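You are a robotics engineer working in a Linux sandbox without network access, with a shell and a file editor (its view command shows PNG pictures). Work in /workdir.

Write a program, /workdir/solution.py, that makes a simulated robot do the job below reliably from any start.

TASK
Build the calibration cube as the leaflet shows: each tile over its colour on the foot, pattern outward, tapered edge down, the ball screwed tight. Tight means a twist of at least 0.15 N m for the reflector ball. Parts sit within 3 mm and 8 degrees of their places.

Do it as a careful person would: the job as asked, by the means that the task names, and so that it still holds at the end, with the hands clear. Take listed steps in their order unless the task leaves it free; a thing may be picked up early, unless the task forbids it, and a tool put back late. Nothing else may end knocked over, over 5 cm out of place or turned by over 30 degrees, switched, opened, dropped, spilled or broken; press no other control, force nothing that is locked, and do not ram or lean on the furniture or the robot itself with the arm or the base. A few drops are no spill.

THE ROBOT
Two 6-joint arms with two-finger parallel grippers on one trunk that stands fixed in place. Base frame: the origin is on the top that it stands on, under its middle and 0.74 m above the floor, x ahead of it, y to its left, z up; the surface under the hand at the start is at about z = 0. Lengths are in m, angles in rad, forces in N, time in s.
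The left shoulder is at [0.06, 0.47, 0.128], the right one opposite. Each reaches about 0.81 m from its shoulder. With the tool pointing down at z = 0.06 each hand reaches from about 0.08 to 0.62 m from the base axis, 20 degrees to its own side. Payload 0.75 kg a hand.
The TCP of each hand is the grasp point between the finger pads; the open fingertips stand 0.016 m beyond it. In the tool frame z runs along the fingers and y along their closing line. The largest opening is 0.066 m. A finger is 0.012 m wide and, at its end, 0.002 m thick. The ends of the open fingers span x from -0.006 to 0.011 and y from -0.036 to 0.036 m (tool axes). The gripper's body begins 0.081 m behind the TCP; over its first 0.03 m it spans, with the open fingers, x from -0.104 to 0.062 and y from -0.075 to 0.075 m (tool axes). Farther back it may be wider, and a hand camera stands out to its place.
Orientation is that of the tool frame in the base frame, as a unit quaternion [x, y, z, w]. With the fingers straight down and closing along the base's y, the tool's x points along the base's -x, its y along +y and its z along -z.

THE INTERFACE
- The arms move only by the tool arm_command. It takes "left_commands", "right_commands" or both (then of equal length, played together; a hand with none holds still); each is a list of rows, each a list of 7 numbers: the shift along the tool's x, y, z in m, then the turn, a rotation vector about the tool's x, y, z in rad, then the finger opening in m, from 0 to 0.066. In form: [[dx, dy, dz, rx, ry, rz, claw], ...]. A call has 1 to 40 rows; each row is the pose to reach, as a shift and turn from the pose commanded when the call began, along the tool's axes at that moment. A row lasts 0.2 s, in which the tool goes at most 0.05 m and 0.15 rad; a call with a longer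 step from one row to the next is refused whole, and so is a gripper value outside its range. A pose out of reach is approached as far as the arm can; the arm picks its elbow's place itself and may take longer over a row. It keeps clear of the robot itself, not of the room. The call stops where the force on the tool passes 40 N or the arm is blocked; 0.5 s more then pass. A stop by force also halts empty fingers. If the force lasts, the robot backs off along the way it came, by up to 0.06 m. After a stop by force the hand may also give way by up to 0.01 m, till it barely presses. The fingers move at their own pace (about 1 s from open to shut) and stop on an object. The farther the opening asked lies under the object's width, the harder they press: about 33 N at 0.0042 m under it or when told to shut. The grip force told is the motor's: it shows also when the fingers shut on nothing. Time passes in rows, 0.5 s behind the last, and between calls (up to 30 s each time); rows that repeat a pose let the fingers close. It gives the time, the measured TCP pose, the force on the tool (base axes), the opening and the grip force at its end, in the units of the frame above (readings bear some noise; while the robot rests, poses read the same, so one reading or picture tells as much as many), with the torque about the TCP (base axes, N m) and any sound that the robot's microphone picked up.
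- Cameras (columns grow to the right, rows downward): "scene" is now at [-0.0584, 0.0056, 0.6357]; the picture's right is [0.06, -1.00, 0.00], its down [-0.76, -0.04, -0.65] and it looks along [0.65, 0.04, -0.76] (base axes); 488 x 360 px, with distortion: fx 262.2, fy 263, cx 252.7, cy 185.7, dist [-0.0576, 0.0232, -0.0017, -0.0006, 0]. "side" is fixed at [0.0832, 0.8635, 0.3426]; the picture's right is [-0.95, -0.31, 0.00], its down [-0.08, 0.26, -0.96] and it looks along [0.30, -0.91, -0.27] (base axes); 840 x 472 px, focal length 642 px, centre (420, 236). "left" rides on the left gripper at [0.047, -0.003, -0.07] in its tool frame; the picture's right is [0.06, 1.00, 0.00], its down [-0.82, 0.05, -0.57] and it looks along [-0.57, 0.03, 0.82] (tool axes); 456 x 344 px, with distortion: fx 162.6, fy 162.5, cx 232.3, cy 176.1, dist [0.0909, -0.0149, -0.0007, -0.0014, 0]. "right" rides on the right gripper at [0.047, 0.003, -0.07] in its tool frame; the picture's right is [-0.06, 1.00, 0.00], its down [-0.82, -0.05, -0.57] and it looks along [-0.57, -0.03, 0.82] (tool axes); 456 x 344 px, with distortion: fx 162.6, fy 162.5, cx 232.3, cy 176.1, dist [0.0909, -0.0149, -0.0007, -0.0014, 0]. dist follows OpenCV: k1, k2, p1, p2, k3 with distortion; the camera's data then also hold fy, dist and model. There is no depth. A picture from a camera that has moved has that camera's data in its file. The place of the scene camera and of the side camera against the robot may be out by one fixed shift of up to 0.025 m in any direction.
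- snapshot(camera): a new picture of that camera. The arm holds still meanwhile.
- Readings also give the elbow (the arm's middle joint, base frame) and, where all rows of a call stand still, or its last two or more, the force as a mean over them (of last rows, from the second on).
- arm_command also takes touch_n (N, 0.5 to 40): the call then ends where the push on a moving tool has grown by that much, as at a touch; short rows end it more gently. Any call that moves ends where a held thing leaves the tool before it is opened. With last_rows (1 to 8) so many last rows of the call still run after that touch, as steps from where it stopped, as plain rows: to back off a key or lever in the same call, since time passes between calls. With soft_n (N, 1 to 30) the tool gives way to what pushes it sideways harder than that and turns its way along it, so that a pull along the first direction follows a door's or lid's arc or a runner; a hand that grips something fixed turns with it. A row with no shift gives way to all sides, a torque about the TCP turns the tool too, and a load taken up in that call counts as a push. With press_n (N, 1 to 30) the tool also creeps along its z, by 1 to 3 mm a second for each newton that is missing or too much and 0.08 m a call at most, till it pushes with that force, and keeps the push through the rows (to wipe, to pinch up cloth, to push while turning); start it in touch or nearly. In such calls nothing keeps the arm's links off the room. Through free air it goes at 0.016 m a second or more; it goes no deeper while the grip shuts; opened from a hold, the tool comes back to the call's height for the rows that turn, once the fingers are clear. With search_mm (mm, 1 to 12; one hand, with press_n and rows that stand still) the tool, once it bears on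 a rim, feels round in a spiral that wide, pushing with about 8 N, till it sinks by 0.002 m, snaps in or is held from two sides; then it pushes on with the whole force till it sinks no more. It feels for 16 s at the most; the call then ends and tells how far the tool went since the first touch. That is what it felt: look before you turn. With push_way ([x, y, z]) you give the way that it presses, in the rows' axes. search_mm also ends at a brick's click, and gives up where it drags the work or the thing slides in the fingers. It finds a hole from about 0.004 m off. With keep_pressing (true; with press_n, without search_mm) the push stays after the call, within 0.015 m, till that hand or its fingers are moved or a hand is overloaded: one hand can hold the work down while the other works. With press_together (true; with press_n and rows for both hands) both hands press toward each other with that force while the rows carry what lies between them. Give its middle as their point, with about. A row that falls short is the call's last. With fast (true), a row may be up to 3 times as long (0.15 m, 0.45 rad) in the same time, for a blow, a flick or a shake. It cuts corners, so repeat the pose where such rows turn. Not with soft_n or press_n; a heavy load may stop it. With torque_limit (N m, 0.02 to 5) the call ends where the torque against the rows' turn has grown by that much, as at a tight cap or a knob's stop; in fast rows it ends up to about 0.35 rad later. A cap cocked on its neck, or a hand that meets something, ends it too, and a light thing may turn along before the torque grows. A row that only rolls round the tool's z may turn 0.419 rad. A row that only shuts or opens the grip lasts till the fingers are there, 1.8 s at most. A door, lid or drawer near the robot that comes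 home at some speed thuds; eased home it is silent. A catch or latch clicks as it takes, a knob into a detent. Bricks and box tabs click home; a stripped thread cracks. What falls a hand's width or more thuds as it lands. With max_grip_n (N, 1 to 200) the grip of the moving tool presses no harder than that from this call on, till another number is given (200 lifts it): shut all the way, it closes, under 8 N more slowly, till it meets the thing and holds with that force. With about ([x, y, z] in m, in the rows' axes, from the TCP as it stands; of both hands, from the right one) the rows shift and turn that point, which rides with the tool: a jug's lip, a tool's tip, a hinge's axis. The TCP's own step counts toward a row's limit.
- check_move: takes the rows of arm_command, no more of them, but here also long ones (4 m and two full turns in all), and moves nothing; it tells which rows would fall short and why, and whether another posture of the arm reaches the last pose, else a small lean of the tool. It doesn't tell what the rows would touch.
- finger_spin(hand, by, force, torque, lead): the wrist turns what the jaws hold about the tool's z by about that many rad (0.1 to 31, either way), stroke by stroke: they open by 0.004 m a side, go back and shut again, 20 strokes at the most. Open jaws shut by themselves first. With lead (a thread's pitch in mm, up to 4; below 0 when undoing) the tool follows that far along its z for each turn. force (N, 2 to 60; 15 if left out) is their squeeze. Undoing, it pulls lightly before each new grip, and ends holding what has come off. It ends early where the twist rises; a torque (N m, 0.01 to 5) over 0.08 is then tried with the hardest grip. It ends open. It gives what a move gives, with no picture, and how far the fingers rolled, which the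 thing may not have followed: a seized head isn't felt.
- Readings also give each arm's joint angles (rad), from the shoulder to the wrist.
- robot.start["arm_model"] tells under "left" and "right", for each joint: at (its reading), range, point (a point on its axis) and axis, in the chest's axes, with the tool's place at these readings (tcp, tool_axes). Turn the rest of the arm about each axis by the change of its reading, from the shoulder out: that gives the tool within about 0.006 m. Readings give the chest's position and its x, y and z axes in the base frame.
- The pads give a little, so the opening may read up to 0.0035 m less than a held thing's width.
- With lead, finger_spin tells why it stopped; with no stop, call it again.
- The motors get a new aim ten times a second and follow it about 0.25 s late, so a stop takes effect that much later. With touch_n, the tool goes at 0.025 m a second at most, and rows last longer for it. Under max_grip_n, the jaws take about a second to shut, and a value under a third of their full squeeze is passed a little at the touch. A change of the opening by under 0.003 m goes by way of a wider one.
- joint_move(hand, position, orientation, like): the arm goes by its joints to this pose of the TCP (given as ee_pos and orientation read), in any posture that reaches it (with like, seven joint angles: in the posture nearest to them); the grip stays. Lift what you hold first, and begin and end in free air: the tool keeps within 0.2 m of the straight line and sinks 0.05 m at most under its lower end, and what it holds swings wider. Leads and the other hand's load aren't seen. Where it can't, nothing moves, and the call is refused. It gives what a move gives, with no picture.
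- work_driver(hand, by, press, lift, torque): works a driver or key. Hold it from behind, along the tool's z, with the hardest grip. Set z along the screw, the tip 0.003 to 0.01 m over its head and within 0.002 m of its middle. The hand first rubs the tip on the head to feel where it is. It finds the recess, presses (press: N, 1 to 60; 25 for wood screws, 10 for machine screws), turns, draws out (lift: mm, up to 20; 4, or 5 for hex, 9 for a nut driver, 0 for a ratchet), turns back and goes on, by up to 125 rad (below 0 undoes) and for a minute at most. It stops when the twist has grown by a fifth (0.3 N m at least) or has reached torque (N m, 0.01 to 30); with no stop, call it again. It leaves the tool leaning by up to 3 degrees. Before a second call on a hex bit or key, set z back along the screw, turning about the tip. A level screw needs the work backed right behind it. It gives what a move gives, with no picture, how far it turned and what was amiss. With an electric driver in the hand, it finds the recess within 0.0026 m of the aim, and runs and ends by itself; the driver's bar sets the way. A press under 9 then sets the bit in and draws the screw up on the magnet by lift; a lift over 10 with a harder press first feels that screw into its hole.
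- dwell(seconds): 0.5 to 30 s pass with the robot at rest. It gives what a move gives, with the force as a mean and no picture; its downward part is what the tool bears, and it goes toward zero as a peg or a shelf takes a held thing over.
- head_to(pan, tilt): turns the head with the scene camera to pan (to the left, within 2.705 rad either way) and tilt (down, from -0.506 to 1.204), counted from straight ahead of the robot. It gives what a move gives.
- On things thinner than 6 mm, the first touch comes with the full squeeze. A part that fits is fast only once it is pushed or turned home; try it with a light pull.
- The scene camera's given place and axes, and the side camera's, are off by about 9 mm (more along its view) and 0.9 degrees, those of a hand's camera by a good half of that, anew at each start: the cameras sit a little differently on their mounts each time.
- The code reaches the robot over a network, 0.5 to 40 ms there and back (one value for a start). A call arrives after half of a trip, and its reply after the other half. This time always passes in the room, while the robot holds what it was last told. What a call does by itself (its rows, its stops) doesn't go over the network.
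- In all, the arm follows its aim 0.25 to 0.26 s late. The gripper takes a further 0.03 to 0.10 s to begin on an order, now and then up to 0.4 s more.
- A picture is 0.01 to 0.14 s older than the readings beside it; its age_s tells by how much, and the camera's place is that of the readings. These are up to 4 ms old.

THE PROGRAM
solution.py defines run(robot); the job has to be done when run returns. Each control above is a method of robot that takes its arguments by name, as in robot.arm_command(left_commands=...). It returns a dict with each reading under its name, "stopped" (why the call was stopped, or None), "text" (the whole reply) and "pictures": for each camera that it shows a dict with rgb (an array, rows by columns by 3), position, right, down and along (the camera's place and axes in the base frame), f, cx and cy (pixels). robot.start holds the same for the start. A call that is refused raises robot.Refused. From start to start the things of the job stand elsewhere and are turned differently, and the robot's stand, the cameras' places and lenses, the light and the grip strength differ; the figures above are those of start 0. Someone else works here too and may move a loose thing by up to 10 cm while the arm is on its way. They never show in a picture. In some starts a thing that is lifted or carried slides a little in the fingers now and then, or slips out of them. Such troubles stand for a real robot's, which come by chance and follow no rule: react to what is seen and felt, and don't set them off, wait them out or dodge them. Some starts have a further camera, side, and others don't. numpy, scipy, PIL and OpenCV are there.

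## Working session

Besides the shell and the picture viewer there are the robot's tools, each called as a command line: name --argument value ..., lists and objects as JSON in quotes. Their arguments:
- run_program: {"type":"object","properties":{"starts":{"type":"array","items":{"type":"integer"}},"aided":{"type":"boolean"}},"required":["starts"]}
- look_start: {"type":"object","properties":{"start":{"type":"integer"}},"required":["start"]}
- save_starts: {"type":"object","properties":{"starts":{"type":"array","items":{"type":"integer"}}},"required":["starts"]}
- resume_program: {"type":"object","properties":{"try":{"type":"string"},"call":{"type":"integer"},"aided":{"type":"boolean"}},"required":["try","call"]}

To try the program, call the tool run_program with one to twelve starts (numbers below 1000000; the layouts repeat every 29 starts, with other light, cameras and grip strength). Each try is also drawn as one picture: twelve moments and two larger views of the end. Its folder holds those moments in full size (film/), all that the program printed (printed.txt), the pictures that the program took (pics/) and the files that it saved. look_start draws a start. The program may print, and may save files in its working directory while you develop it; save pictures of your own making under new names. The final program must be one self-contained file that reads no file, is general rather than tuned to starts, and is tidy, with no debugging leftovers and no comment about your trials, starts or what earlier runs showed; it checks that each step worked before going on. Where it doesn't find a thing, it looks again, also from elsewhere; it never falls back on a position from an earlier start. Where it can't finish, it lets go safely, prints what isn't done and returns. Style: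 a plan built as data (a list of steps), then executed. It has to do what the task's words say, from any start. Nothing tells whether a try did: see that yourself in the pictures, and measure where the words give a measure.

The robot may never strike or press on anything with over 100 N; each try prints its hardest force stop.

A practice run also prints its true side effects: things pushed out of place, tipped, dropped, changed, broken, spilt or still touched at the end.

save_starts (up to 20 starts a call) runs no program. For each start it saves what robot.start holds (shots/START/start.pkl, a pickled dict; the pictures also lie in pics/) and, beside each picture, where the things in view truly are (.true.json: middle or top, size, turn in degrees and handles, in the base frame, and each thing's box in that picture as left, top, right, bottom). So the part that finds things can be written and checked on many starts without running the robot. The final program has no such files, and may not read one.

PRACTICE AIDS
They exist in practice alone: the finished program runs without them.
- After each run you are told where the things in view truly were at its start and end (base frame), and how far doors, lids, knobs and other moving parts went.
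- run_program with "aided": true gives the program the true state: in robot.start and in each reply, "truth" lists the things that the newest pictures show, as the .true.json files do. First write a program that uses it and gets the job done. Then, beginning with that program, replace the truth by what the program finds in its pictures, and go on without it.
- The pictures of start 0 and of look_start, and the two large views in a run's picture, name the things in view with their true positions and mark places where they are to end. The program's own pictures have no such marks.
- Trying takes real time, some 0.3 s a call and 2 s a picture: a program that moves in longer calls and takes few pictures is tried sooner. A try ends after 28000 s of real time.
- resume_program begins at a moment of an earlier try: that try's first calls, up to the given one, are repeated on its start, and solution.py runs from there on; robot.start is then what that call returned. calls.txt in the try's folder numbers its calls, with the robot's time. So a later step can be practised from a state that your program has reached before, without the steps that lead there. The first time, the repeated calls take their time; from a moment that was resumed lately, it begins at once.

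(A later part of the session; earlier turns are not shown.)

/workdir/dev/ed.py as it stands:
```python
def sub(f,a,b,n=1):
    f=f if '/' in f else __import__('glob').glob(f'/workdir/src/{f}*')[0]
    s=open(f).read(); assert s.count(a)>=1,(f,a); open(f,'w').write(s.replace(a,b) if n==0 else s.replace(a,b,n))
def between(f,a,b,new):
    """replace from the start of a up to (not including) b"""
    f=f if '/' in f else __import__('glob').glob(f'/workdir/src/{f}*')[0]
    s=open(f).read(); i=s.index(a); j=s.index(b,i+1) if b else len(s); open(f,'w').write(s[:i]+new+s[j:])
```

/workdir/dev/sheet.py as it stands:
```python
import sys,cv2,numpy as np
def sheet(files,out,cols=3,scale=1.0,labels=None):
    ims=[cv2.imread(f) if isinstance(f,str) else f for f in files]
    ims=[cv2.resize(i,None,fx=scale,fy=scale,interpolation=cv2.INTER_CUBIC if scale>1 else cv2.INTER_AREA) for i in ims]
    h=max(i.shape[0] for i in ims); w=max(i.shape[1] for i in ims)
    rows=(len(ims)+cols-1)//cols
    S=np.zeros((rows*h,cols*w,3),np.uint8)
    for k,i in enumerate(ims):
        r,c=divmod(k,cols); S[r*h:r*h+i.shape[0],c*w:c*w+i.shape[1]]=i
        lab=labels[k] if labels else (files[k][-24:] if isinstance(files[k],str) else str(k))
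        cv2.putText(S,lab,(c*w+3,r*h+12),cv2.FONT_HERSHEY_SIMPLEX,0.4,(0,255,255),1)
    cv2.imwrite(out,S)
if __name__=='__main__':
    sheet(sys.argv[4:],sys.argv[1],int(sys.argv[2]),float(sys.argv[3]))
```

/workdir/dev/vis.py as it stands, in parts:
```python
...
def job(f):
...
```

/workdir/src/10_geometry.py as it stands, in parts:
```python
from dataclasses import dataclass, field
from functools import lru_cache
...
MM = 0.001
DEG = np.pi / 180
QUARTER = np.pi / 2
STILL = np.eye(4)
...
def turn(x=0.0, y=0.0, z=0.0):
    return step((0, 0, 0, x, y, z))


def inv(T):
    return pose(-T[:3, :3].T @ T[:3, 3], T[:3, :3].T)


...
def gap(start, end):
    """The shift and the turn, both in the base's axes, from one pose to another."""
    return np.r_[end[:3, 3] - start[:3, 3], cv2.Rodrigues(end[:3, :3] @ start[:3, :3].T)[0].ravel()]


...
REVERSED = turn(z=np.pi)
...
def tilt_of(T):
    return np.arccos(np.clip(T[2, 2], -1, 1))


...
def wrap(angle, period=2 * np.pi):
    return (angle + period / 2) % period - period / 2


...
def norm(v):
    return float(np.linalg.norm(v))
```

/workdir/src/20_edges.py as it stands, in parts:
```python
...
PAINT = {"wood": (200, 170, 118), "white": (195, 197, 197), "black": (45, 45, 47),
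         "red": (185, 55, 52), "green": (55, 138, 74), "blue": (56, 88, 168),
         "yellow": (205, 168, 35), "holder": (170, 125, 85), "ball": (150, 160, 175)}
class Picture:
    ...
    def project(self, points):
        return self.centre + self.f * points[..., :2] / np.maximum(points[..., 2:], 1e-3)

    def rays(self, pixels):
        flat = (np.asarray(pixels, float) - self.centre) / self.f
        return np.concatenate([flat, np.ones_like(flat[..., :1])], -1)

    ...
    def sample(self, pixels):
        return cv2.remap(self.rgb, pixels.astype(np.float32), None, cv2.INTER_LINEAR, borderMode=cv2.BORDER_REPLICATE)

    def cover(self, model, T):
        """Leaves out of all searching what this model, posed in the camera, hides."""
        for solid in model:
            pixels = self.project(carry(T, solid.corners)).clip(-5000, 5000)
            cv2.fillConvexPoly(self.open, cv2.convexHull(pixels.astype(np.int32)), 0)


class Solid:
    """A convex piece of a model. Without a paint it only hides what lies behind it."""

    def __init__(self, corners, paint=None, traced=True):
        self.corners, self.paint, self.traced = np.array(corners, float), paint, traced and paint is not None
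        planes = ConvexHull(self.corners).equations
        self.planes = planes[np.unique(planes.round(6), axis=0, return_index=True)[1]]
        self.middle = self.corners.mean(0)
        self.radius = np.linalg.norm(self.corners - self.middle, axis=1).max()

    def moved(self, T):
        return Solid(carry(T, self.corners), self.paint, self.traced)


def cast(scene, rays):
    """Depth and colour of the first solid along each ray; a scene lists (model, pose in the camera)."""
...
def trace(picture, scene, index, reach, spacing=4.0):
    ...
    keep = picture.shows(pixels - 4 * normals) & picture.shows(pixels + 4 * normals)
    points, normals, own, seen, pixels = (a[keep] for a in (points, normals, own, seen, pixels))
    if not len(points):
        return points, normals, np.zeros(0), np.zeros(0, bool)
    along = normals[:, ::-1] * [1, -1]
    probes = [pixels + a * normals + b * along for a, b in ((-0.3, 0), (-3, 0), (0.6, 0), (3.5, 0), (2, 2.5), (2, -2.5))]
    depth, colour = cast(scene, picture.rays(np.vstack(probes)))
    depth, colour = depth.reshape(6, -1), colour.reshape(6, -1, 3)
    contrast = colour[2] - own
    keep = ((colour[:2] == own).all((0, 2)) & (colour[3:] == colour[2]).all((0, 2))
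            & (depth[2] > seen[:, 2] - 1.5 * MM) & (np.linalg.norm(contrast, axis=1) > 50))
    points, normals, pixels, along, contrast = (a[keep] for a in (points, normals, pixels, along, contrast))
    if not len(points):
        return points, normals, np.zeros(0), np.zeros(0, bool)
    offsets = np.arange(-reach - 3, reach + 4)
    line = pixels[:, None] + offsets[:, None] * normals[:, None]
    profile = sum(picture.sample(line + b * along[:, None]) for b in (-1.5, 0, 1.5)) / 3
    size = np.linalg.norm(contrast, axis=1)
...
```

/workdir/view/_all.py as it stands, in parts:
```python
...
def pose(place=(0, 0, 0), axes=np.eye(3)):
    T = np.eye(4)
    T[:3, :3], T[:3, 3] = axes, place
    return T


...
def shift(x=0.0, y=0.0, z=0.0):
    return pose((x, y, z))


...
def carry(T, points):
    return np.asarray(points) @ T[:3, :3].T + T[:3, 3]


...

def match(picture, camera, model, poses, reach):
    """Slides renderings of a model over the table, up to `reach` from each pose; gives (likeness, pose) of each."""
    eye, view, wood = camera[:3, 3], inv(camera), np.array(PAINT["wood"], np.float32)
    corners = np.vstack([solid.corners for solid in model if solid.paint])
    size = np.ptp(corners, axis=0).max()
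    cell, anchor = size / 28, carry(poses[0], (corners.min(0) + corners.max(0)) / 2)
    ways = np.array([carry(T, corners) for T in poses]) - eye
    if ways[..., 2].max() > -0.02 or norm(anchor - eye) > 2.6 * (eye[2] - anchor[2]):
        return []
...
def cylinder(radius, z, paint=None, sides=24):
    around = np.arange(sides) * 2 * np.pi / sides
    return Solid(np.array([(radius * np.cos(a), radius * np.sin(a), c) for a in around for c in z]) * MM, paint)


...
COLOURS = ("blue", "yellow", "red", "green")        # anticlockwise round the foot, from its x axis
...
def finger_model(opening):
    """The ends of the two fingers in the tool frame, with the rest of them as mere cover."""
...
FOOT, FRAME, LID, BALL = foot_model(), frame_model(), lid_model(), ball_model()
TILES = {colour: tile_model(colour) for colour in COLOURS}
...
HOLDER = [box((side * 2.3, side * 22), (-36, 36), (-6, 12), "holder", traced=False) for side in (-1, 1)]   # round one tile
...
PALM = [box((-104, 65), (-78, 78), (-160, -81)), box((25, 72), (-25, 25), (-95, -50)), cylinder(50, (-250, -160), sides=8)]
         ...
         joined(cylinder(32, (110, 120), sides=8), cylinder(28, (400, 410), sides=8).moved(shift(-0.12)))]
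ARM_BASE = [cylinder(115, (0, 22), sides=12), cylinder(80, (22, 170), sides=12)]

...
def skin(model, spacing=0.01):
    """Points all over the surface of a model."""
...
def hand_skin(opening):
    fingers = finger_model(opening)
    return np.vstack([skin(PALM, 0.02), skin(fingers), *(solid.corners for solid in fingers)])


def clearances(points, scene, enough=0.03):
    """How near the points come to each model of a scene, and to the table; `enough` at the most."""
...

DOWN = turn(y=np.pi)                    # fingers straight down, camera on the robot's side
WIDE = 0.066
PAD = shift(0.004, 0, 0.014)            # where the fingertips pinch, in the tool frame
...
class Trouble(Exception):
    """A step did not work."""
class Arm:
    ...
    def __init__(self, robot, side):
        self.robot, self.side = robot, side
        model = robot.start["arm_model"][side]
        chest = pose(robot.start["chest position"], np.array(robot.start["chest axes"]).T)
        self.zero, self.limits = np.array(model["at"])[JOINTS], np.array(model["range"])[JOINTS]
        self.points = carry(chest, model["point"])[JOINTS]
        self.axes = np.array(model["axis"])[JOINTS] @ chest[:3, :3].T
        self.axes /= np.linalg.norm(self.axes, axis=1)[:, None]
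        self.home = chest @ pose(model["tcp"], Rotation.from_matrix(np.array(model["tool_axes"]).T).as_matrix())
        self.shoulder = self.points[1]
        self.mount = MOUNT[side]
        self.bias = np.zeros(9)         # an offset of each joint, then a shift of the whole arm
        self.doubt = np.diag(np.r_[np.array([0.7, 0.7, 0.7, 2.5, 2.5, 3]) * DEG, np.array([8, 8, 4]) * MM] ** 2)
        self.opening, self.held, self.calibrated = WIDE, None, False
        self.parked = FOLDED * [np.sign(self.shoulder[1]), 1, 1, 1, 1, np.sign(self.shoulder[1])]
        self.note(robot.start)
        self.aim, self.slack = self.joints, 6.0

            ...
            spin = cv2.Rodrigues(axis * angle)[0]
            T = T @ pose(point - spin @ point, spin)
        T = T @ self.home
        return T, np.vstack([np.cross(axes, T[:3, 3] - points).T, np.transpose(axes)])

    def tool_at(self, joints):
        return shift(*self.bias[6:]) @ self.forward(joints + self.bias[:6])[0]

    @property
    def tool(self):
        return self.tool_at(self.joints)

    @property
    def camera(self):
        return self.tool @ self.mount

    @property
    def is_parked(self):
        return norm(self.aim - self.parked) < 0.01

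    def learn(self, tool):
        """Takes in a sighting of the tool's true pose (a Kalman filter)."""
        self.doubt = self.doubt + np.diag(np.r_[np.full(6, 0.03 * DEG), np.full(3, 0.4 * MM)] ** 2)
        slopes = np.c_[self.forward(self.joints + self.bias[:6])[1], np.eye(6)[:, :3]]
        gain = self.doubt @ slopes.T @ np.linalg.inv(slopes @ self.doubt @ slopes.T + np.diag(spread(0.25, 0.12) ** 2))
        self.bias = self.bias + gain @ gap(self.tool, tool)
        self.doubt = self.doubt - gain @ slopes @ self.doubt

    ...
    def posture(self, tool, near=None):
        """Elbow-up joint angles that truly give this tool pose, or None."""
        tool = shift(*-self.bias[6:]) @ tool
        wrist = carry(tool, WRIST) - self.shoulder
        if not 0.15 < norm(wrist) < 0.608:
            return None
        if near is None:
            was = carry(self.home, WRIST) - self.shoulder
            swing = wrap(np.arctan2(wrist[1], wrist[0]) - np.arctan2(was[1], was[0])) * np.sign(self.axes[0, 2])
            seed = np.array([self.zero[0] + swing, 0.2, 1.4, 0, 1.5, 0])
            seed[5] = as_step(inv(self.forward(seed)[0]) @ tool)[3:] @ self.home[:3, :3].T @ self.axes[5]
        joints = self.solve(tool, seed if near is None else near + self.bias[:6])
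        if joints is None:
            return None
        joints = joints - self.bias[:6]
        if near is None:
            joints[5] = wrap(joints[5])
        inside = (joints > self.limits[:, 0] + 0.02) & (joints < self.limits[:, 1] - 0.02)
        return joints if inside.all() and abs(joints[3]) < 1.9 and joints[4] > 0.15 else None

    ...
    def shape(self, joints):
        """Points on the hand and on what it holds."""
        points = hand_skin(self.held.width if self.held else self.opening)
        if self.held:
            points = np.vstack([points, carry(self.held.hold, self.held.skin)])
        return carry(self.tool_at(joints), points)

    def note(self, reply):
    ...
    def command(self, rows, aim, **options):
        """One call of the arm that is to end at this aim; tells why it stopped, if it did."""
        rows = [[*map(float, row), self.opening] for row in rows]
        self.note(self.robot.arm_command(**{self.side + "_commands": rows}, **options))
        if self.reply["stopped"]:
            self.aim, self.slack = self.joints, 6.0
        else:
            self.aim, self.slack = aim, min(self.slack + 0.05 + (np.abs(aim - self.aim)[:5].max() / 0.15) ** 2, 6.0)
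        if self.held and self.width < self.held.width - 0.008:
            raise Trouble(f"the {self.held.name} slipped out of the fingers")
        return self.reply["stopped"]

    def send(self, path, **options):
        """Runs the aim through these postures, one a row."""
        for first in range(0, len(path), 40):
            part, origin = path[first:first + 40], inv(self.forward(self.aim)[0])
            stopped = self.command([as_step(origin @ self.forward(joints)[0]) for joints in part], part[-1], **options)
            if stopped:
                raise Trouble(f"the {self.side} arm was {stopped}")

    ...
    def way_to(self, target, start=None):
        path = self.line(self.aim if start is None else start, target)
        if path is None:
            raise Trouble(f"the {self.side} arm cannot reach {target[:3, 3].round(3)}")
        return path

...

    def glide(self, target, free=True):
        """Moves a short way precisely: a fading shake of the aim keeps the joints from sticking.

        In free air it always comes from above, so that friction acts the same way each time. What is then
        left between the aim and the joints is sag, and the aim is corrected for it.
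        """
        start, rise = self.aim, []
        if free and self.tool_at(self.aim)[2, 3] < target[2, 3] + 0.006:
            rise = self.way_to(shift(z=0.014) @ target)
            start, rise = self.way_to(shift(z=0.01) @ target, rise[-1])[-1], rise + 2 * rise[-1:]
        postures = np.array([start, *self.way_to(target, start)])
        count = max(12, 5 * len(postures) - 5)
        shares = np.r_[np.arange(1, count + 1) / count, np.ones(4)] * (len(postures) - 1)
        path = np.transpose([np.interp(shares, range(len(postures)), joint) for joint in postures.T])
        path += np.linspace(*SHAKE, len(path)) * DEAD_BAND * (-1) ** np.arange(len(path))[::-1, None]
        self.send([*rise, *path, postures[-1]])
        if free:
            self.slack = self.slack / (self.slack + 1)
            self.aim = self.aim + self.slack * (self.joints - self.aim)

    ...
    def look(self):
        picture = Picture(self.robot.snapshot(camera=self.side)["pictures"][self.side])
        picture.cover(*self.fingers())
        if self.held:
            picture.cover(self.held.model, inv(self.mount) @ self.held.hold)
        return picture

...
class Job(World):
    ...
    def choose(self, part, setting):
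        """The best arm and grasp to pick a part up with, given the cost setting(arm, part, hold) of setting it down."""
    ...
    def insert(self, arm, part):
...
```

```bash
cd /workdir; cp -r src src_v024; grep -n "choose\|TROUBLE\|check\|bring" runs/021_start4/log.txt | cut -c1-170 | head -24; grep -n "choose frame" runs/024_start10/log.txt; cat dev/ed.py dev/t_plan.py dev/t_search.py; python3 - <<'E'
import sys; sys.path.insert(0,'/workdir/dev')
from vis import *
J=job('runs/024_start14/s060.pkl'); part=J.parts['blue tile']
c,a,g=J.choose(part,J.best_seat); P=carry(part.pose@g,hand_skin(part.opening))
for s in ARM_BASE:
    print(clearances(P,[([s],shift(*a.shoulder[:2]))]))
d=np.hypot(*(P[:,:2]-a.shoulder[:2]).T); k=d.argmin(); print(d[k],P[k],hand_skin(part.opening)[k])
E
```

```text
49:[  20    65]   choose frame 1.1 right [  -0.   -25.    42.2 -116.4  116.4   20.5] lean 20
60:[  31   114]   TROUBLE in travel the frame slipped out of the fingers
67:[  34   119]   choose frame 64.7 left [  9.9  -0.   33.9 155.9  -0.   90. ] lean 60
82:[  52   191]   bring 90.0  seen [-0.5  0.8 89.   0.3 -0.1 -0.2] F [-0.9, 0.6, -1.1] Mz 0.16 w 58.2
85:[  54   196]   bring 50.0  seen [-0.6  0.  54.7 -0.2 -0.4 -0. ] F [-0.1, -0.8, -0.3] Mz -0.09 w 58.2
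88:[  56   200]   bring 14.0  seen [ 0.2 -0.8 16.3 -0.4 -0.2 -0.1] F [-0.6, -1.5, 0.2] Mz 0.02 w 58.2
91:[  58   205]   bring 14.0  seen [-0.1  0.6 12.6  0.2  0.3  0.1] F [-2.7, 3.0, -0.7] Mz 0.06 w 58.2
94:[  60   209]   bring 4.0 guided seen [ 0.4 -0.   7.3  0.2  0.   0.1] F [-2.0, 1.6, 1.3] Mz -0.04 w 58.2
97:[  62   214]   bring 14.0  seen [ 0.3 -1.7 12.1 -4.4  0.1 -0. ] F [-2.2, 2.2, -0.3] Mz 0.05 w 58.2
100:[  64   219]   bring 14.0  seen [-0.2 -0.7 14.6  0.  -0.2 -0.2] F [-1.7, 2.8, -0.2] Mz 0.03 w 58.2
103:[  66   224]   bring 4.0 guided seen [ 0.4 -0.1  7.3  0.2 -0.1  0.1] F [-2.4, 4.5, 2.1] Mz 0.12 w 58.2
106:[  68   229]   bring 14.0  seen [ 0.4 -1.7 12.9 -4.  -0.1  0.2] F [0.9, -0.2, -0.5] Mz -0.02 w 58.2
109:[  70   234]   bring 14.0  seen [ 0.1 -0.4 13.6  0.   0.2  0.2] F [-0.7, 1.1, 0.4] Mz 0.11 w 58.2
112:[  72   238]   bring 4.0 guided seen [-0.3  0.8  2.9  0.3 -0.  -0.1] F [-2.7, 2.2, -0.4] Mz 0.04 w 58.2
115:[  74   242]   bring -3.0 guided seen [ 0.3  0.   0.4  0.9 -0.2 -0. ] F [1.0, 1.4, 2.7] Mz -0.04 w 58.2
118:[  79   256]   check frame OK
120:[  79   256]   choose green tile 0.0 right [  -4.    0.   44. -180.    0.    0.] lean 0
137:[  96   291]   bring 75.0  seen [ 0.4 -0.1 74.1 -0.2 -0.  -0.1] F [1.3, 0.8, 1.0] Mz -0.03 w 42.4
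140:[  98   295]   bring 55.0  seen [ 1.1 -0.9 52.6 -0.4  0.   0.1] F [-1.2, -0.8, -0.5] Mz 0.0 w 42.4
142:[ 100   300]   bring 55.0  seen [ 0.1 -0.5 52.6 -0.5  0.2  0.1] F [2.4, 2.6, 1.1] Mz 0.0 w 42.4
145:[ 102   304]   bring 45.0 guided seen [-0.7 -0.6 41.6 -0.5  0.4  0.3] F [0.9, 2.6, -0.8] Mz 0.01 w 42.4
148:[ 104   308]   bring 31.6 guided seen [ 0.   0.2 32.1 -0.3 -0.  -0.2] F [0.7, 0.0, 0.6] Mz 0.0 w 42.4
151:[ 106   313]   bring 26.7 guided seen [-0.2 -0.2 26.4 -0.1  0.1 -0.1] F [-1.6, -2.1, 0.3] Mz 0.01 w 42.4
155:[ 111   322]   check green tile OK
49:[  20    70]   choose frame 1.0 right [-25.    0.   42.2   0.  160.   -0. ] lean 20
67:[  34   131]   choose frame 11.7 left [-34.1   0.   40.8   0.  120.   -0. ] lean 60
83:[  49   192]   choose frame 0.6 right [-20.   0.  40.   0. 180.  -0.] lean 0
def sub(f,a,b,n=1):
    f=f if '/' in f else __import__('glob').glob(f'/workdir/src/{f}*')[0]
    s=open(f).read(); assert s.count(a)>=1,(f,a); open(f,'w').write(s.replace(a,b) if n==0 else s.replace(a,b,n))
def between(f,a,b,new):
    """replace from the start of a up to (not including) b"""
    f=f if '/' in f else __import__('glob').glob(f'/workdir/src/{f}*')[0]
    s=open(f).read(); i=s.index(a); j=s.index(b,i+1) if b else len(s); open(f,'w').write(s[:i]+new+s[j:])
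from vis import *
class R: pass
def world(s):
    r=R(); r.start=pickle.load(open(f'shots/{s}/start.pkl','rb')); J=Job(r); TR=truth(s)
    J.foot=true_pose(TR['target foot'])@turn(z=np.pi/2)
    J.fixtures.append((LEAFLET,true_pose(TR['calibration cube leaflet'])@turn(z=np.pi/2)@shift(-.0965)))
    for n,t in [('frame','cube frame'),('lid','cube lid'),('ball','reflector ball')]: J.parts[n].pose=true_pose(TR[t])
    for c in COLOURS: J.parts[c+' tile'].pose=J.parts[c+' tile'].slot=true_pose(TR[c+' marker tile'])@turn(z=-np.pi/2)
    for a in J.arms:
        a.aim=a.joints=a.parked; a.calibrated=True
        def follow(way,a=a,**k): a.aim=a.joints=way[-1]; a.n=len(way)
        a.follow=follow
    return J
if __name__=='__main__':
  for s in map(int,sys.argv[1:]) if sys.argv[1:] else range(29):
    J=world(s); o=f'{s:2d} '; t=time.time()
    for n in ['frame','green tile','red tile','yellow tile','blue tile','lid','ball']:
        p=J.parts[n]; cost,arm,g=J.choose(p,J.best_seat)
        if arm is None: o+=f'{n[:3]} NONE | '; p.pose=None; p.built=True; continue
        lean=np.degrees(tilt_of(g@inv(DOWN)))*np.sign(-(g[2,0]) or 1)
        o+=f'{n[:3]} {arm.side[0]} {cost:4.1f} {lean:3.0f}'
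        try:
            arm.opening=p.opening; J.travel(arm,arm.posture(p.pose@g@shift(z=-APPROACH))); o+=f' {arm.n}'
            arm.aim=arm.posture(shift(z=.06)@p.pose@g); 
            p.pose=None; p.hold=inv(g); arm.held=p; sp=J.best_seat(arm,p,p.hold)[1]
            J.travel(arm,arm.posture(shift(z=p.over)@J.seat(p)@sp@g)); o+=f'{arm.n}'
            arm.aim=arm.posture(shift(z=max(0,J.lowest(p,p.hold)))@J.seat(p)@sp@g@shift(z=-.05))
            arm.held=None; arm.aim=arm.joints=arm.ways_out(arm.aim)[1][-1]; u=[]; a=J.view_foot(J.arms,J.seat(p),range(-60,61,30) if p.stand else range(0,360,30),30,u); o+=f' v{a.side[0]}{tilt_of(u[0]@DOWN)/DEG:.0f}'
        except Trouble as e: o+=' '+str(e)
        p.pose=None; arm.held=None; p.built=True; o+=' | '
    print(o,f'{time.time()-t:.0f}s',flush=True)
from vis import *
I=np.eye(4)
for f in sorted(glob.glob('runs/018_*/s000*.pkl')):
    pic,d=loadp(f); TR=truth(int(f.split('start')[1].split('/')[0])); cam=pic.stated
    t=time.time(); r=search(pic,cam,FOOT,[I],2*np.pi,(0.25,0),0.3); foot=true_pose(TR['target foot'])@turn(z=np.pi/2)
    o=f"{f[9:17]} foot {r[0][0]:.2f} {mmdeg(gap(foot,r[0][1]))[[0,1,5]].round()} {time.time()-t:.1f}s"
    F=r[0][1]; q=fit(lambda x:[(pic,[(FOOT,inv(cam)@F@step(x))],1)],spread((10,10,10),(1,1,5)),(7,4,3)); seenF=inv(cam)@F@step(q.x)
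    q=fit(lambda x:[(pic,[(FOOT,inv(shift(*x[:3])@cam@turn(*x[3:]))@foot)],1)],spread(15,0.9),(5,3),start=np.r_[(foot@inv(seenF))[:3,3]*0+foot[:3,3]-(cam@seenF)[:3,3],0,0,0]); cam=shift(*q.x[:3])@cam@turn(*q.x[3:])
    print(o,f'{q.agreeing}/{q.expected}',mmdeg(q.x).round(1))
    lf=TR.get('calibration cube leaflet',{'centre':[foot[0,3]+.25]})['centre'][0]
    ok=lambda T: np.abs((inv(foot)@T)[:2,3]).max()>0.07 and T[0,3]<lf-0.09 and abs(T[1,3])<.55
    o='   '
    for n,m,rest,per,off in [('cube frame',FRAME,I,np.pi/2,0),('cube lid',LID,I,np.pi/2,0),('reflector ball',BALL,I,.1,0)]+[(c+' marker tile',TILES[c]+[box((s*2.3,s*22),(-25,25),(-6,12),'holder') for s in (-1,1)],shift(z=.006),2*np.pi,-np.pi/2) for c in COLOURS]:
        t=time.time(); r=search(pic,cam,m,[rest],per,(0.2,0),0.5,ok); T=true_pose(TR[n])@turn(z=off)
        g=mmdeg(gap(T,r[0][1])); oth=[a for a,b in r if norm(b[:2,3]-T[:2,3])>.025]
        o+=f"{n.replace('cube ','')[:5]} {r[0][0]:.2f}/{max(oth+[0]):.2f} {norm(g[:2]):.0f}mm {np.degrees(wrap(g[5]*DEG,per)):.0f}° {time.time()-t:.1f}s | "
    print(o)
[0.019 0.03 ]
[0.008 0.03 ]
0.07854213197635891 [ 0.118 -0.417  0.179] [-0.104  0.078 -0.081]
```

```bash
cd /workdir; python3 - <<'E'
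import sys; sys.path.insert(0,'dev')
from ed import *
# ---- edges: unknown backgrounds are read from the picture
sub('20','''    contrast = colour[2] - own
''','''    beyond = picture.sample((pixels + (reach + 3) * normals)[None])[0] / picture.wood * PAINT["wood"]
    hue = beyond / (beyond.sum(1, keepdims=True) + 1) - np.divide(PAINT["wood"], sum(PAINT["wood"]))
    off_table = np.isinf(depth[2]) & (np.linalg.norm(hue, axis=1) > 0.06) & (np.linalg.norm(beyond - own, axis=1) > 50)
    contrast = np.where(off_table[:, None], beyond, colour[2]) - own
''')
sub('20','''class Solid:''','''class Solid:''')
sub('25','''def match(picture''','''def discount(picture, model, T):
    """Leaves out of all searching where a model, posed in the camera, shows as it should."""
    corners = picture.project(carry(T, np.vstack([solid.corners for solid in model])))
    (left, top), (right, bottom) = np.clip([corners.min(0), corners.max(0)], 0, picture.valid.shape[::-1]).astype(int)
    pixels = np.stack(np.meshgrid(np.arange(left, right), np.arange(top, bottom)), -1)
    if not pixels.size:
        return
    depth, drawn = cast([(model, T)], picture.rays(pixels).reshape(-1, 3))
    seen = picture.rgb[top:bottom, left:right] / picture.wood * PAINT["wood"]
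    drawn, near = drawn.reshape(seen.shape), np.ones((7, 7))
    low, high = cv2.erode(np.nan_to_num(drawn, nan=0), near), cv2.dilate(np.nan_to_num(drawn, nan=255), near)
    shade = np.clip(seen.sum(2) / high.sum(2), 0.6, 1)[..., None]
    usual = ((seen > shade * low - 30) & (seen < shade * high + 45)).all(2)
    picture.open[top:bottom, left:right] *= ~(usual & np.isfinite(depth).reshape(usual.shape))


def match(picture''')
sub('30','cylinder(80, (22, 170), sides=12)','cylinder(88, (22, 180), sides=12)')

# ---- arm
sub('40','''        self.opening, self.held, self.calibrated = WIDE, None, False
''','''        self.opening, self.calibrated = WIDE, False
        self.held, self.grasp, self.hold = None, None, None     # a part, how it was taken, and its pose in the tool frame
''')
sub('40','''    def learn(self, tool):''','''    @property
    def has_lost(self):
        return self.held is not None and self.width < self.grasp.width - 0.008

    def learn(self, tool):''')
sub('40','''        if near is None:
            joints[5] = wrap(joints[5])
''','''        if near is None:
            joints[3:] = wrap(joints[3:] * [1, -1, 1] + [np.pi, 0, np.pi] if wrap(joints[4]) < 0 else joints[3:])
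''')
sub('40','abs(joints[3]) < 1.9','abs(joints[3]) < 2.7')
sub('40','''        points = hand_skin(self.held.width if self.held else self.opening)
        if self.held:
            points = np.vstack([points, carry(self.held.hold, self.held.skin)])
        return carry(self.tool_at(joints), points)
''','''        points = hand_skin(self.grasp.width if self.held else self.opening)
        if self.held:
            points = np.vstack([points, carry(self.hold, self.held.skin)])
        return carry(self.tool_at(joints), points)

    def bulk(self):
        """The hand and what it holds, as a scene."""
        hand = PALM + finger_model(self.grasp.width if self.held else self.opening), self.tool
        return [hand, (self.held.model, self.tool @ self.hold)] if self.held else [hand]
''')
between('40','''        if self.reply["stopped"]:
            self.aim''','''    def send(''','''        stopped = self.reply["stopped"] or ("short of its aim" if "out of reach" in self.reply["text"] else None)
        if stopped:
            self.aim, self.slack = self.joints, 6.0
        else:
            self.aim, self.slack = aim, min(self.slack + 0.05 + (np.abs(aim - self.aim)[:5].max() / 0.15) ** 2, 6.0)
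        if self.has_lost:
            raise Trouble(f"the {self.held.name} slipped out of the fingers")
        return stopped

''')
between('40','''    def glide(''','''        postures = np.array([start''','''    def glide(self, target, free=True, back=UP):
        """Moves a short way precisely: a fading shake of the aim keeps the joints from sticking.

        In free air it always comes from the side `back`, so that friction acts the same way each time. What is
        then left between the aim and the joints is sag, and the aim is corrected for it.
        """
        start, rise = self.aim, []
        if free and gap(target, self.tool_at(self.aim))[:3] @ back < 0.006:
            rise = self.way_to(shift(*0.014 * back) @ target)
            start, rise = self.way_to(shift(*0.01 * back) @ target, rise[-1])[-1], rise + 2 * rise[-1:]
''')
sub('40','''DOWN = turn(y=np.pi) ''','''UP = np.array([0.0, 0.0, 1.0])
DOWN = turn(y=np.pi) ''')
sub('40','''            picture.cover(self.held.model, inv(self.mount) @ self.held.hold)''','''            picture.cover(self.held.model, inv(self.mount) @ self.hold)''')
E
cat > src/50_parts.py <<'E'


# ---------------------------------------------------------------- the parts and how each is handled

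LEANS = np.array([0, -10, -20, 10, -30, -40, 20, 30, -50, 40, -60, 50, 60, 70, 80, 90]) * DEG     # below 0: toward the camera
LEAN_COSTS = [0, 0.25, 1, 1.5, 2.25, 4, 5, 9, 10, 12, 14, 15, 18, 21, 24, 28]


@dataclass(eq=False)
class Grasp:
    tool: np.ndarray            # in the part's axes
    width: float                # between the fingers when they are shut on it
    opening: float              # of the fingers round it
    cost: float = 0.0
    passing: bool = False       # it only serves to pass the part to the other hand


@dataclass(eq=False)
class Part:
    name: str
    model: list
    seat: np.ndarray            # its place in the foot's axes
    period: float               # it is the same after this turn about its upright axis
    pinch: Grasp                # the grasp to fit it with; its pose is that of the fingertips' lowest corner
    sides: int                  # from how many sides that grasp can be taken
    over: float                 # the height over its seat to which it is carried
    rims: tuple                 # the heights over its seat at which it has to enter something
    rests: list                 # how it can lie on the table, upright first
    spare: Grasp = None         # where it can be pinched when it has fallen over
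    guard: float = 0.0          # the height over its seat that the fingertips must keep
    sway: float = 3.0           # by how many degrees it may be found to have swung in the fingers
    in_frame: bool = False      # the frame, not the foot, sets its place
    pose: np.ndarray = None     # where it lies
    slot: np.ndarray = None     # a tile's place in the holder
    built: bool = False

    def __post_init__(self):
        self.skin = skin(self.model)
        self.middle = (self.skin.min(0) + self.skin.max(0)) / 2
        self.is_tile = self.model in TILES.values()

    def turns(self):
        """The turns that leave it as it is."""
        return [turn(z=yaw) for yaw in np.arange(0, 2 * np.pi - DEG, self.period)]

    def grasps(self, rise=0.0):
        """The grasps to fit it with, the cheapest first."""
        for (lean, cost), side in product(zip(LEANS, LEAN_COSTS), np.pi + np.arange(self.sides) * 2 * np.pi / self.sides):
            pinch = shift(z=rise + (2 * np.cos(lean) + 5 * abs(np.sin(lean))) * MM) @ self.pinch.tool
            yield replace(self.pinch, tool=turn(z=side) @ pinch @ turn(y=lean) @ DOWN @ inv(PAD), cost=cost)

    def lifts(self):
        """Grasps from about above, to take it from where it has fallen."""
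        found = []
        for spin, lean, roll in product(self.turns() if self.spare else [], np.arange(0, 360, 15) * DEG, (STILL, REVERSED)):
            pads = spin @ self.spare.tool @ turn(y=lean) @ DOWN @ roll
            slant = tilt_of(self.pose @ pads @ DOWN)
            if slant < 50 * DEG:
                tool = pads @ shift(z=-5.5 * MM * np.sin(slant)) @ inv(PAD)
                found.append(replace(self.spare, tool=tool, cost=(slant / (12 * DEG)) ** 2, passing=True))
        return sorted(found, key=lambda grasp: grasp.cost)

    def stands(self, T):
        """Whether a tile with this pose is in the holder."""
        return self.is_tile and T is not None and tilt_of(T) < 0.35 and T[2, 3] < 0.015

    def with_holder(self, T):
        return self.model + HOLDER if self.stands(T) else self.model


def make_parts():
    frame = Part("frame", FRAME, shift(z=0.06), QUARTER, Grasp(shift(-0.024, 0, 0.024), 0.0583, WIDE), sides=4,
                 over=0.1, rims=(0.009,), rests=[STILL, shift(z=0.0293) @ turn(y=QUARTER), shift(z=0.056) @ turn(y=np.pi)],
                 spare=Grasp(shift(0.023, 0, 0.008), 0.0583, WIDE))
    tiles = [Part(f"{colour} tile", TILES[colour], turn(z=k * QUARTER) @ shift(0.025, 0, 0.066), 2 * np.pi,
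                  Grasp(shift(z=0.028), 0.0423, 0.053), sides=2, over=0.085, rims=(0.05,),
                  rests=[shift(z=0.006), *(shift(z=0.002) @ turn(y=angle) for angle in (QUARTER, -QUARTER))],
                  spare=Grasp(shift(z=0.025), 0.0423, 0.055), guard=0.056, in_frame=True)
             for k, colour in enumerate(COLOURS)]
    lid = Part("lid", LID, shift(z=0.112), QUARTER, Grasp(shift(z=0.01), 0.0211, 0.036), sides=12,
               over=0.052, rims=(0.0265, 0.004), rests=[STILL, shift(z=0.019) @ turn(y=np.pi)],
               spare=Grasp(shift(z=0.0075), 0.0583, WIDE), in_frame=True)
    ball = Part("ball", BALL, shift(z=0.138), 30 * DEG, Grasp(shift(z=0.004), 0.0208, 0.04), sides=12,
                over=0.028, rims=(0.0,), rests=[STILL, shift(z=0.0107) @ turn(y=85 * DEG)], sway=0.5)
    return {part.name: part for part in (frame, *tiles, lid, ball)}
E
sed -i 's/from dataclasses import dataclass, field/from dataclasses import dataclass, field, replace/' src/10_geometry.py
```

```text
(no output)
```

```bash
cd /workdir; for s in 8 10 13 14; do echo == $s; awk '/===== 8/{f=1} f' runs/024_start$s/log.txt | grep "roll\|!!\|TRUTH target\|follow_ball" | cut -c1-170 | tail -12; done; grep -h "roll 3.0" runs/024_start13/log.txt | cut -c1-150
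```

```text
== 8
[ 329   770]   follow_ball 133.2 foot [333.3  -9.6   0.    0.    0.    0.9]
[ 333   778]   roll 3.0 J6 1.488 lag 16 z 151.7 F [0.6, 2.3, 5.1] Mz 0.01 w 20.0
[ 335   781]   roll -3.0 J6 -1.491 lag -5 z 150.3 F [1.1, 1.8, 2.3] Mz -0.04 w 36.0
[ 336   781]   follow_ball 132.7 foot [333.4  -9.6   0.    0.    0.    0.5]
[ 340   790]   roll 3.0 J6 1.495 lag 9 z 152.4 F [0.0, -0.7, 5.4] Mz 0.07 w 20.3
[ 342   793]   roll -3.0 J6 -1.487 lag -10 z 149.4 F [-0.2, -0.4, 0.2] Mz 0.0 w 36.2
[ 343   793]   follow_ball 132.2 foot [333.3  -9.6   0.    0.    0.    0.3]
[ 347   802]    !! arm_command stopped in row 8 (right hand): the torque grew by the amount asked; the commanded pose is now the measured one []
[ 347   802]   roll 3.0 J6 1.091 lag 0 z 150.5 F [2.3, 3.8, -0.3] Mz -0.26 w 20.3
[ 349   804]   roll 0.04 J6 1.088 lag 43 z 150.3 F [0.5, -0.4, 8.0] Mz 0.14 w 20.3
[ 350   805]   roll 0.04 J6 1.11 lag 61 z 150.3 F [-0.8, -2.7, 7.0] Mz 0.28 w 20.3
[ 354   812]   follow_ball 133.1 foot [332.5 -11.5   0.    0.    0.    0. ]
== 10
[ 383   936]   roll -3.0 J6 -1.492 lag -3 z 151.3 F [-1.2, -2.2, -0.2] Mz 0.0 w 36.0
[ 384   936]   follow_ball 133.1 foot [306.7 -77.6   0.    0.    0.   -0.1]
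[ 388   945]   roll 3.0 J6 1.498 lag 6 z 152.7 F [1.9, 0.5, 8.7] Mz 0.07 w 20.1
[ 390   948]   roll -3.0 J6 -1.489 lag -6 z 149.7 F [-0.5, -0.7, -1.0] Mz 0.01 w 36.0
[ 391   948]   follow_ball 132.5 foot [306.8 -77.9   0.    0.    0.    0. ]
[ 395   957]    !! arm_command stopped in row 8 (right hand): the torque grew by the amount asked; the commanded pose is now the measured one []
[ 395   957]   roll 3.0 J6 0.561 lag 0 z 152.9 F [3.0, 5.8, -0.8] Mz -0.2 w 20.5
[ 397   959]   roll 0.04 J6 0.549 lag 53 z 152.7 F [1.6, 0.2, 12.8] Mz 0.14 w 20.1
[ 398   960]   roll 0.04 J6 0.578 lag 63 z 152.7 F [1.4, -0.6, 13.2] Mz 0.24 w 20.1
[ 399   962]   roll 0.04 J6 0.61 lag 72 z 152.8 F [0.0, -1.1, 11.4] Mz 0.26 w 20.1
[ 400   963]   roll 0.04 J6 0.646 lag 75 z 152.7 F [0.2, -0.9, 10.5] Mz 0.28 w 20.1
[ 404   969]   follow_ball 136.1 foot [307.4 -79.3   0.    0.    0.   -0.1]
== 13
[ 338   786]   roll -3.0 J6 -1.488 lag -8 z 149.2 F [-0.9, -1.5, -1.2] Mz -0.02 w 36.1
[ 339   786]   follow_ball 132.7 foot [277.3 -11.7   0.    0.    0.    0.7]
[ 343   795]   roll 3.0 J6 1.495 lag 11 z 152.7 F [-0.4, -1.4, 5.4] Mz 0.05 w 20.4
[ 345   798]   roll -3.0 J6 -1.49 lag -4 z 150.2 F [-0.7, -1.6, 0.4] Mz 0.02 w 36.3
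[ 346   798]   follow_ball 132.2 foot [277.4 -11.7   0.    0.    0.    0.5]
[ 350   807]    !! arm_command stopped in row 8 (right hand): the torque grew by the amount asked; the commanded pose is now the measured one []
[ 350   807]   roll 3.0 J6 1.039 lag 0 z 151.6 F [-0.7, -1.3, 1.8] Mz -0.22 w 20.2
[ 352   809]   roll 0.04 J6 1.036 lag 43 z 151.4 F [0.0, 1.1, 13.6] Mz 0.09 w 20.2
[ 353   810]   roll 0.04 J6 1.058 lag 61 z 151.4 F [-1.2, -3.3, 8.6] Mz 0.24 w 20.2
[ 354   812]   roll 0.04 J6 1.094 lag 66 z 151.3 F [0.1, 1.7, 11.4] Mz 0.23 w 20.2
[ 355   813]   roll 0.04 J6 1.13 lag 70 z 151.2 F [0.7, 0.6, 12.2] Mz 0.31 w 20.2
[ 359   819]   follow_ball 133.2 foot [276.1 -12.9   0.    0.    0.    0.1]
== 14
[ 348   850]   roll -3.0 J6 -1.493 lag -4 z 151.6 F [1.0, 1.0, 1.6] Mz 0.01 w 36.2
[ 349   850]   follow_ball 132.7 foot [189.1  35.6   0.    0.    0.    0.9]
[ 353   859]   roll 3.0 J6 1.493 lag 11 z 153.0 F [0.9, 3.9, 9.4] Mz 0.02 w 20.3
[ 355   862]   roll -3.0 J6 -1.492 lag -5 z 150.9 F [-0.2, -2.9, 0.4] Mz 0.03 w 36.3
[ 356   862]   follow_ball 132.2 foot [189.   35.7   0.    0.    0.    1.1]
[ 360   871]    !! arm_command stopped in row 8 (right hand): the torque grew by the amount asked; the commanded pose is now the measured one []
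[ 360   871]   roll 3.0 J6 0.538 lag 0 z 151.0 F [0.0, 0.4, 0.1] Mz -0.19 w 19.9
[ 362   873]   roll 0.04 J6 0.528 lag 51 z 151.0 F [1.2, -0.4, 10.7] Mz 0.11 w 19.9
[ 363   874]   roll 0.04 J6 0.556 lag 62 z 151.0 F [-0.7, -1.1, 8.1] Mz 0.2 w 19.9
[ 364   875]   roll 0.04 J6 0.598 lag 60 z 151.0 F [-1.1, -2.1, 8.8] Mz 0.21 w 19.9
[ 365   877]   roll 0.04 J6 0.629 lag 69 z 151.0 F [-0.7, -2.3, 7.7] Mz 0.31 w 19.9
[ 369   883]   follow_ball 133.6 foot [189.7  35.    0.    0.    0.    0.2]
[ 260   637]   roll 3.0 J6 1.492 lag 12 z 158.9 F [0.4, 3.8, 0.6] Mz 0.05 w 20.2
[ 270   662]   roll 3.0 J6 1.497 lag 7 z 159.9 F [1.1, 1.6, 3.3] Mz 0.02 w 20.6
[ 278   679]   roll 3.0 J6 1.493 lag 11 z 158.1 F [-0.8, -1.2, 4.7] Mz 0.02 w 20.4
[ 285   691]   roll 3.0 J6 1.499 lag 6 z 157.0 F [-0.1, -0.5, 1.7] Mz 0.03 w 20.2
[ 293   708]   roll 3.0 J6 1.492 lag 13 z 155.4 F [3.0, 4.9, 6.9] Mz 0.02 w 20.4
[ 301   724]   roll 3.0 J6 1.486 lag 18 z 153.8 F [2.4, 3.8, 7.8] Mz 0.03 w 20.4
[ 308   736]   roll 3.0 J6 1.491 lag 14 z 155.3 F [2.3, 2.3, 7.3] Mz -0.01 w 20.2
[ 315   748]   roll 3.0 J6 1.491 lag 13 z 154.2 F [1.1, 1.9, 7.7] Mz -0.01 w 20.2
[ 322   760]   roll 3.0 J6 1.496 lag 9 z 153.4 F [1.5, 3.5, 10.2] Mz 0.0 w 20.4
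[ 329   771]   roll 3.0 J6 1.494 lag 10 z 152.5 F [1.3, 2.5, 6.4] Mz 0.01 w 20.4
[ 336   783]   roll 3.0 J6 1.491 lag 13 z 153.4 F [1.3, 4.7, 9.8] Mz 0.0 w 20.2
[ 343   795]   roll 3.0 J6 1.495 lag 11 z 152.7 F [-0.4, -1.4, 5.4] Mz 0.05 w 20.4
[ 350   807]   roll 3.0 J6 1.039 lag 0 z 151.6 F [-0.7, -1.3, 1.8] Mz -0.22 w 20.2
```

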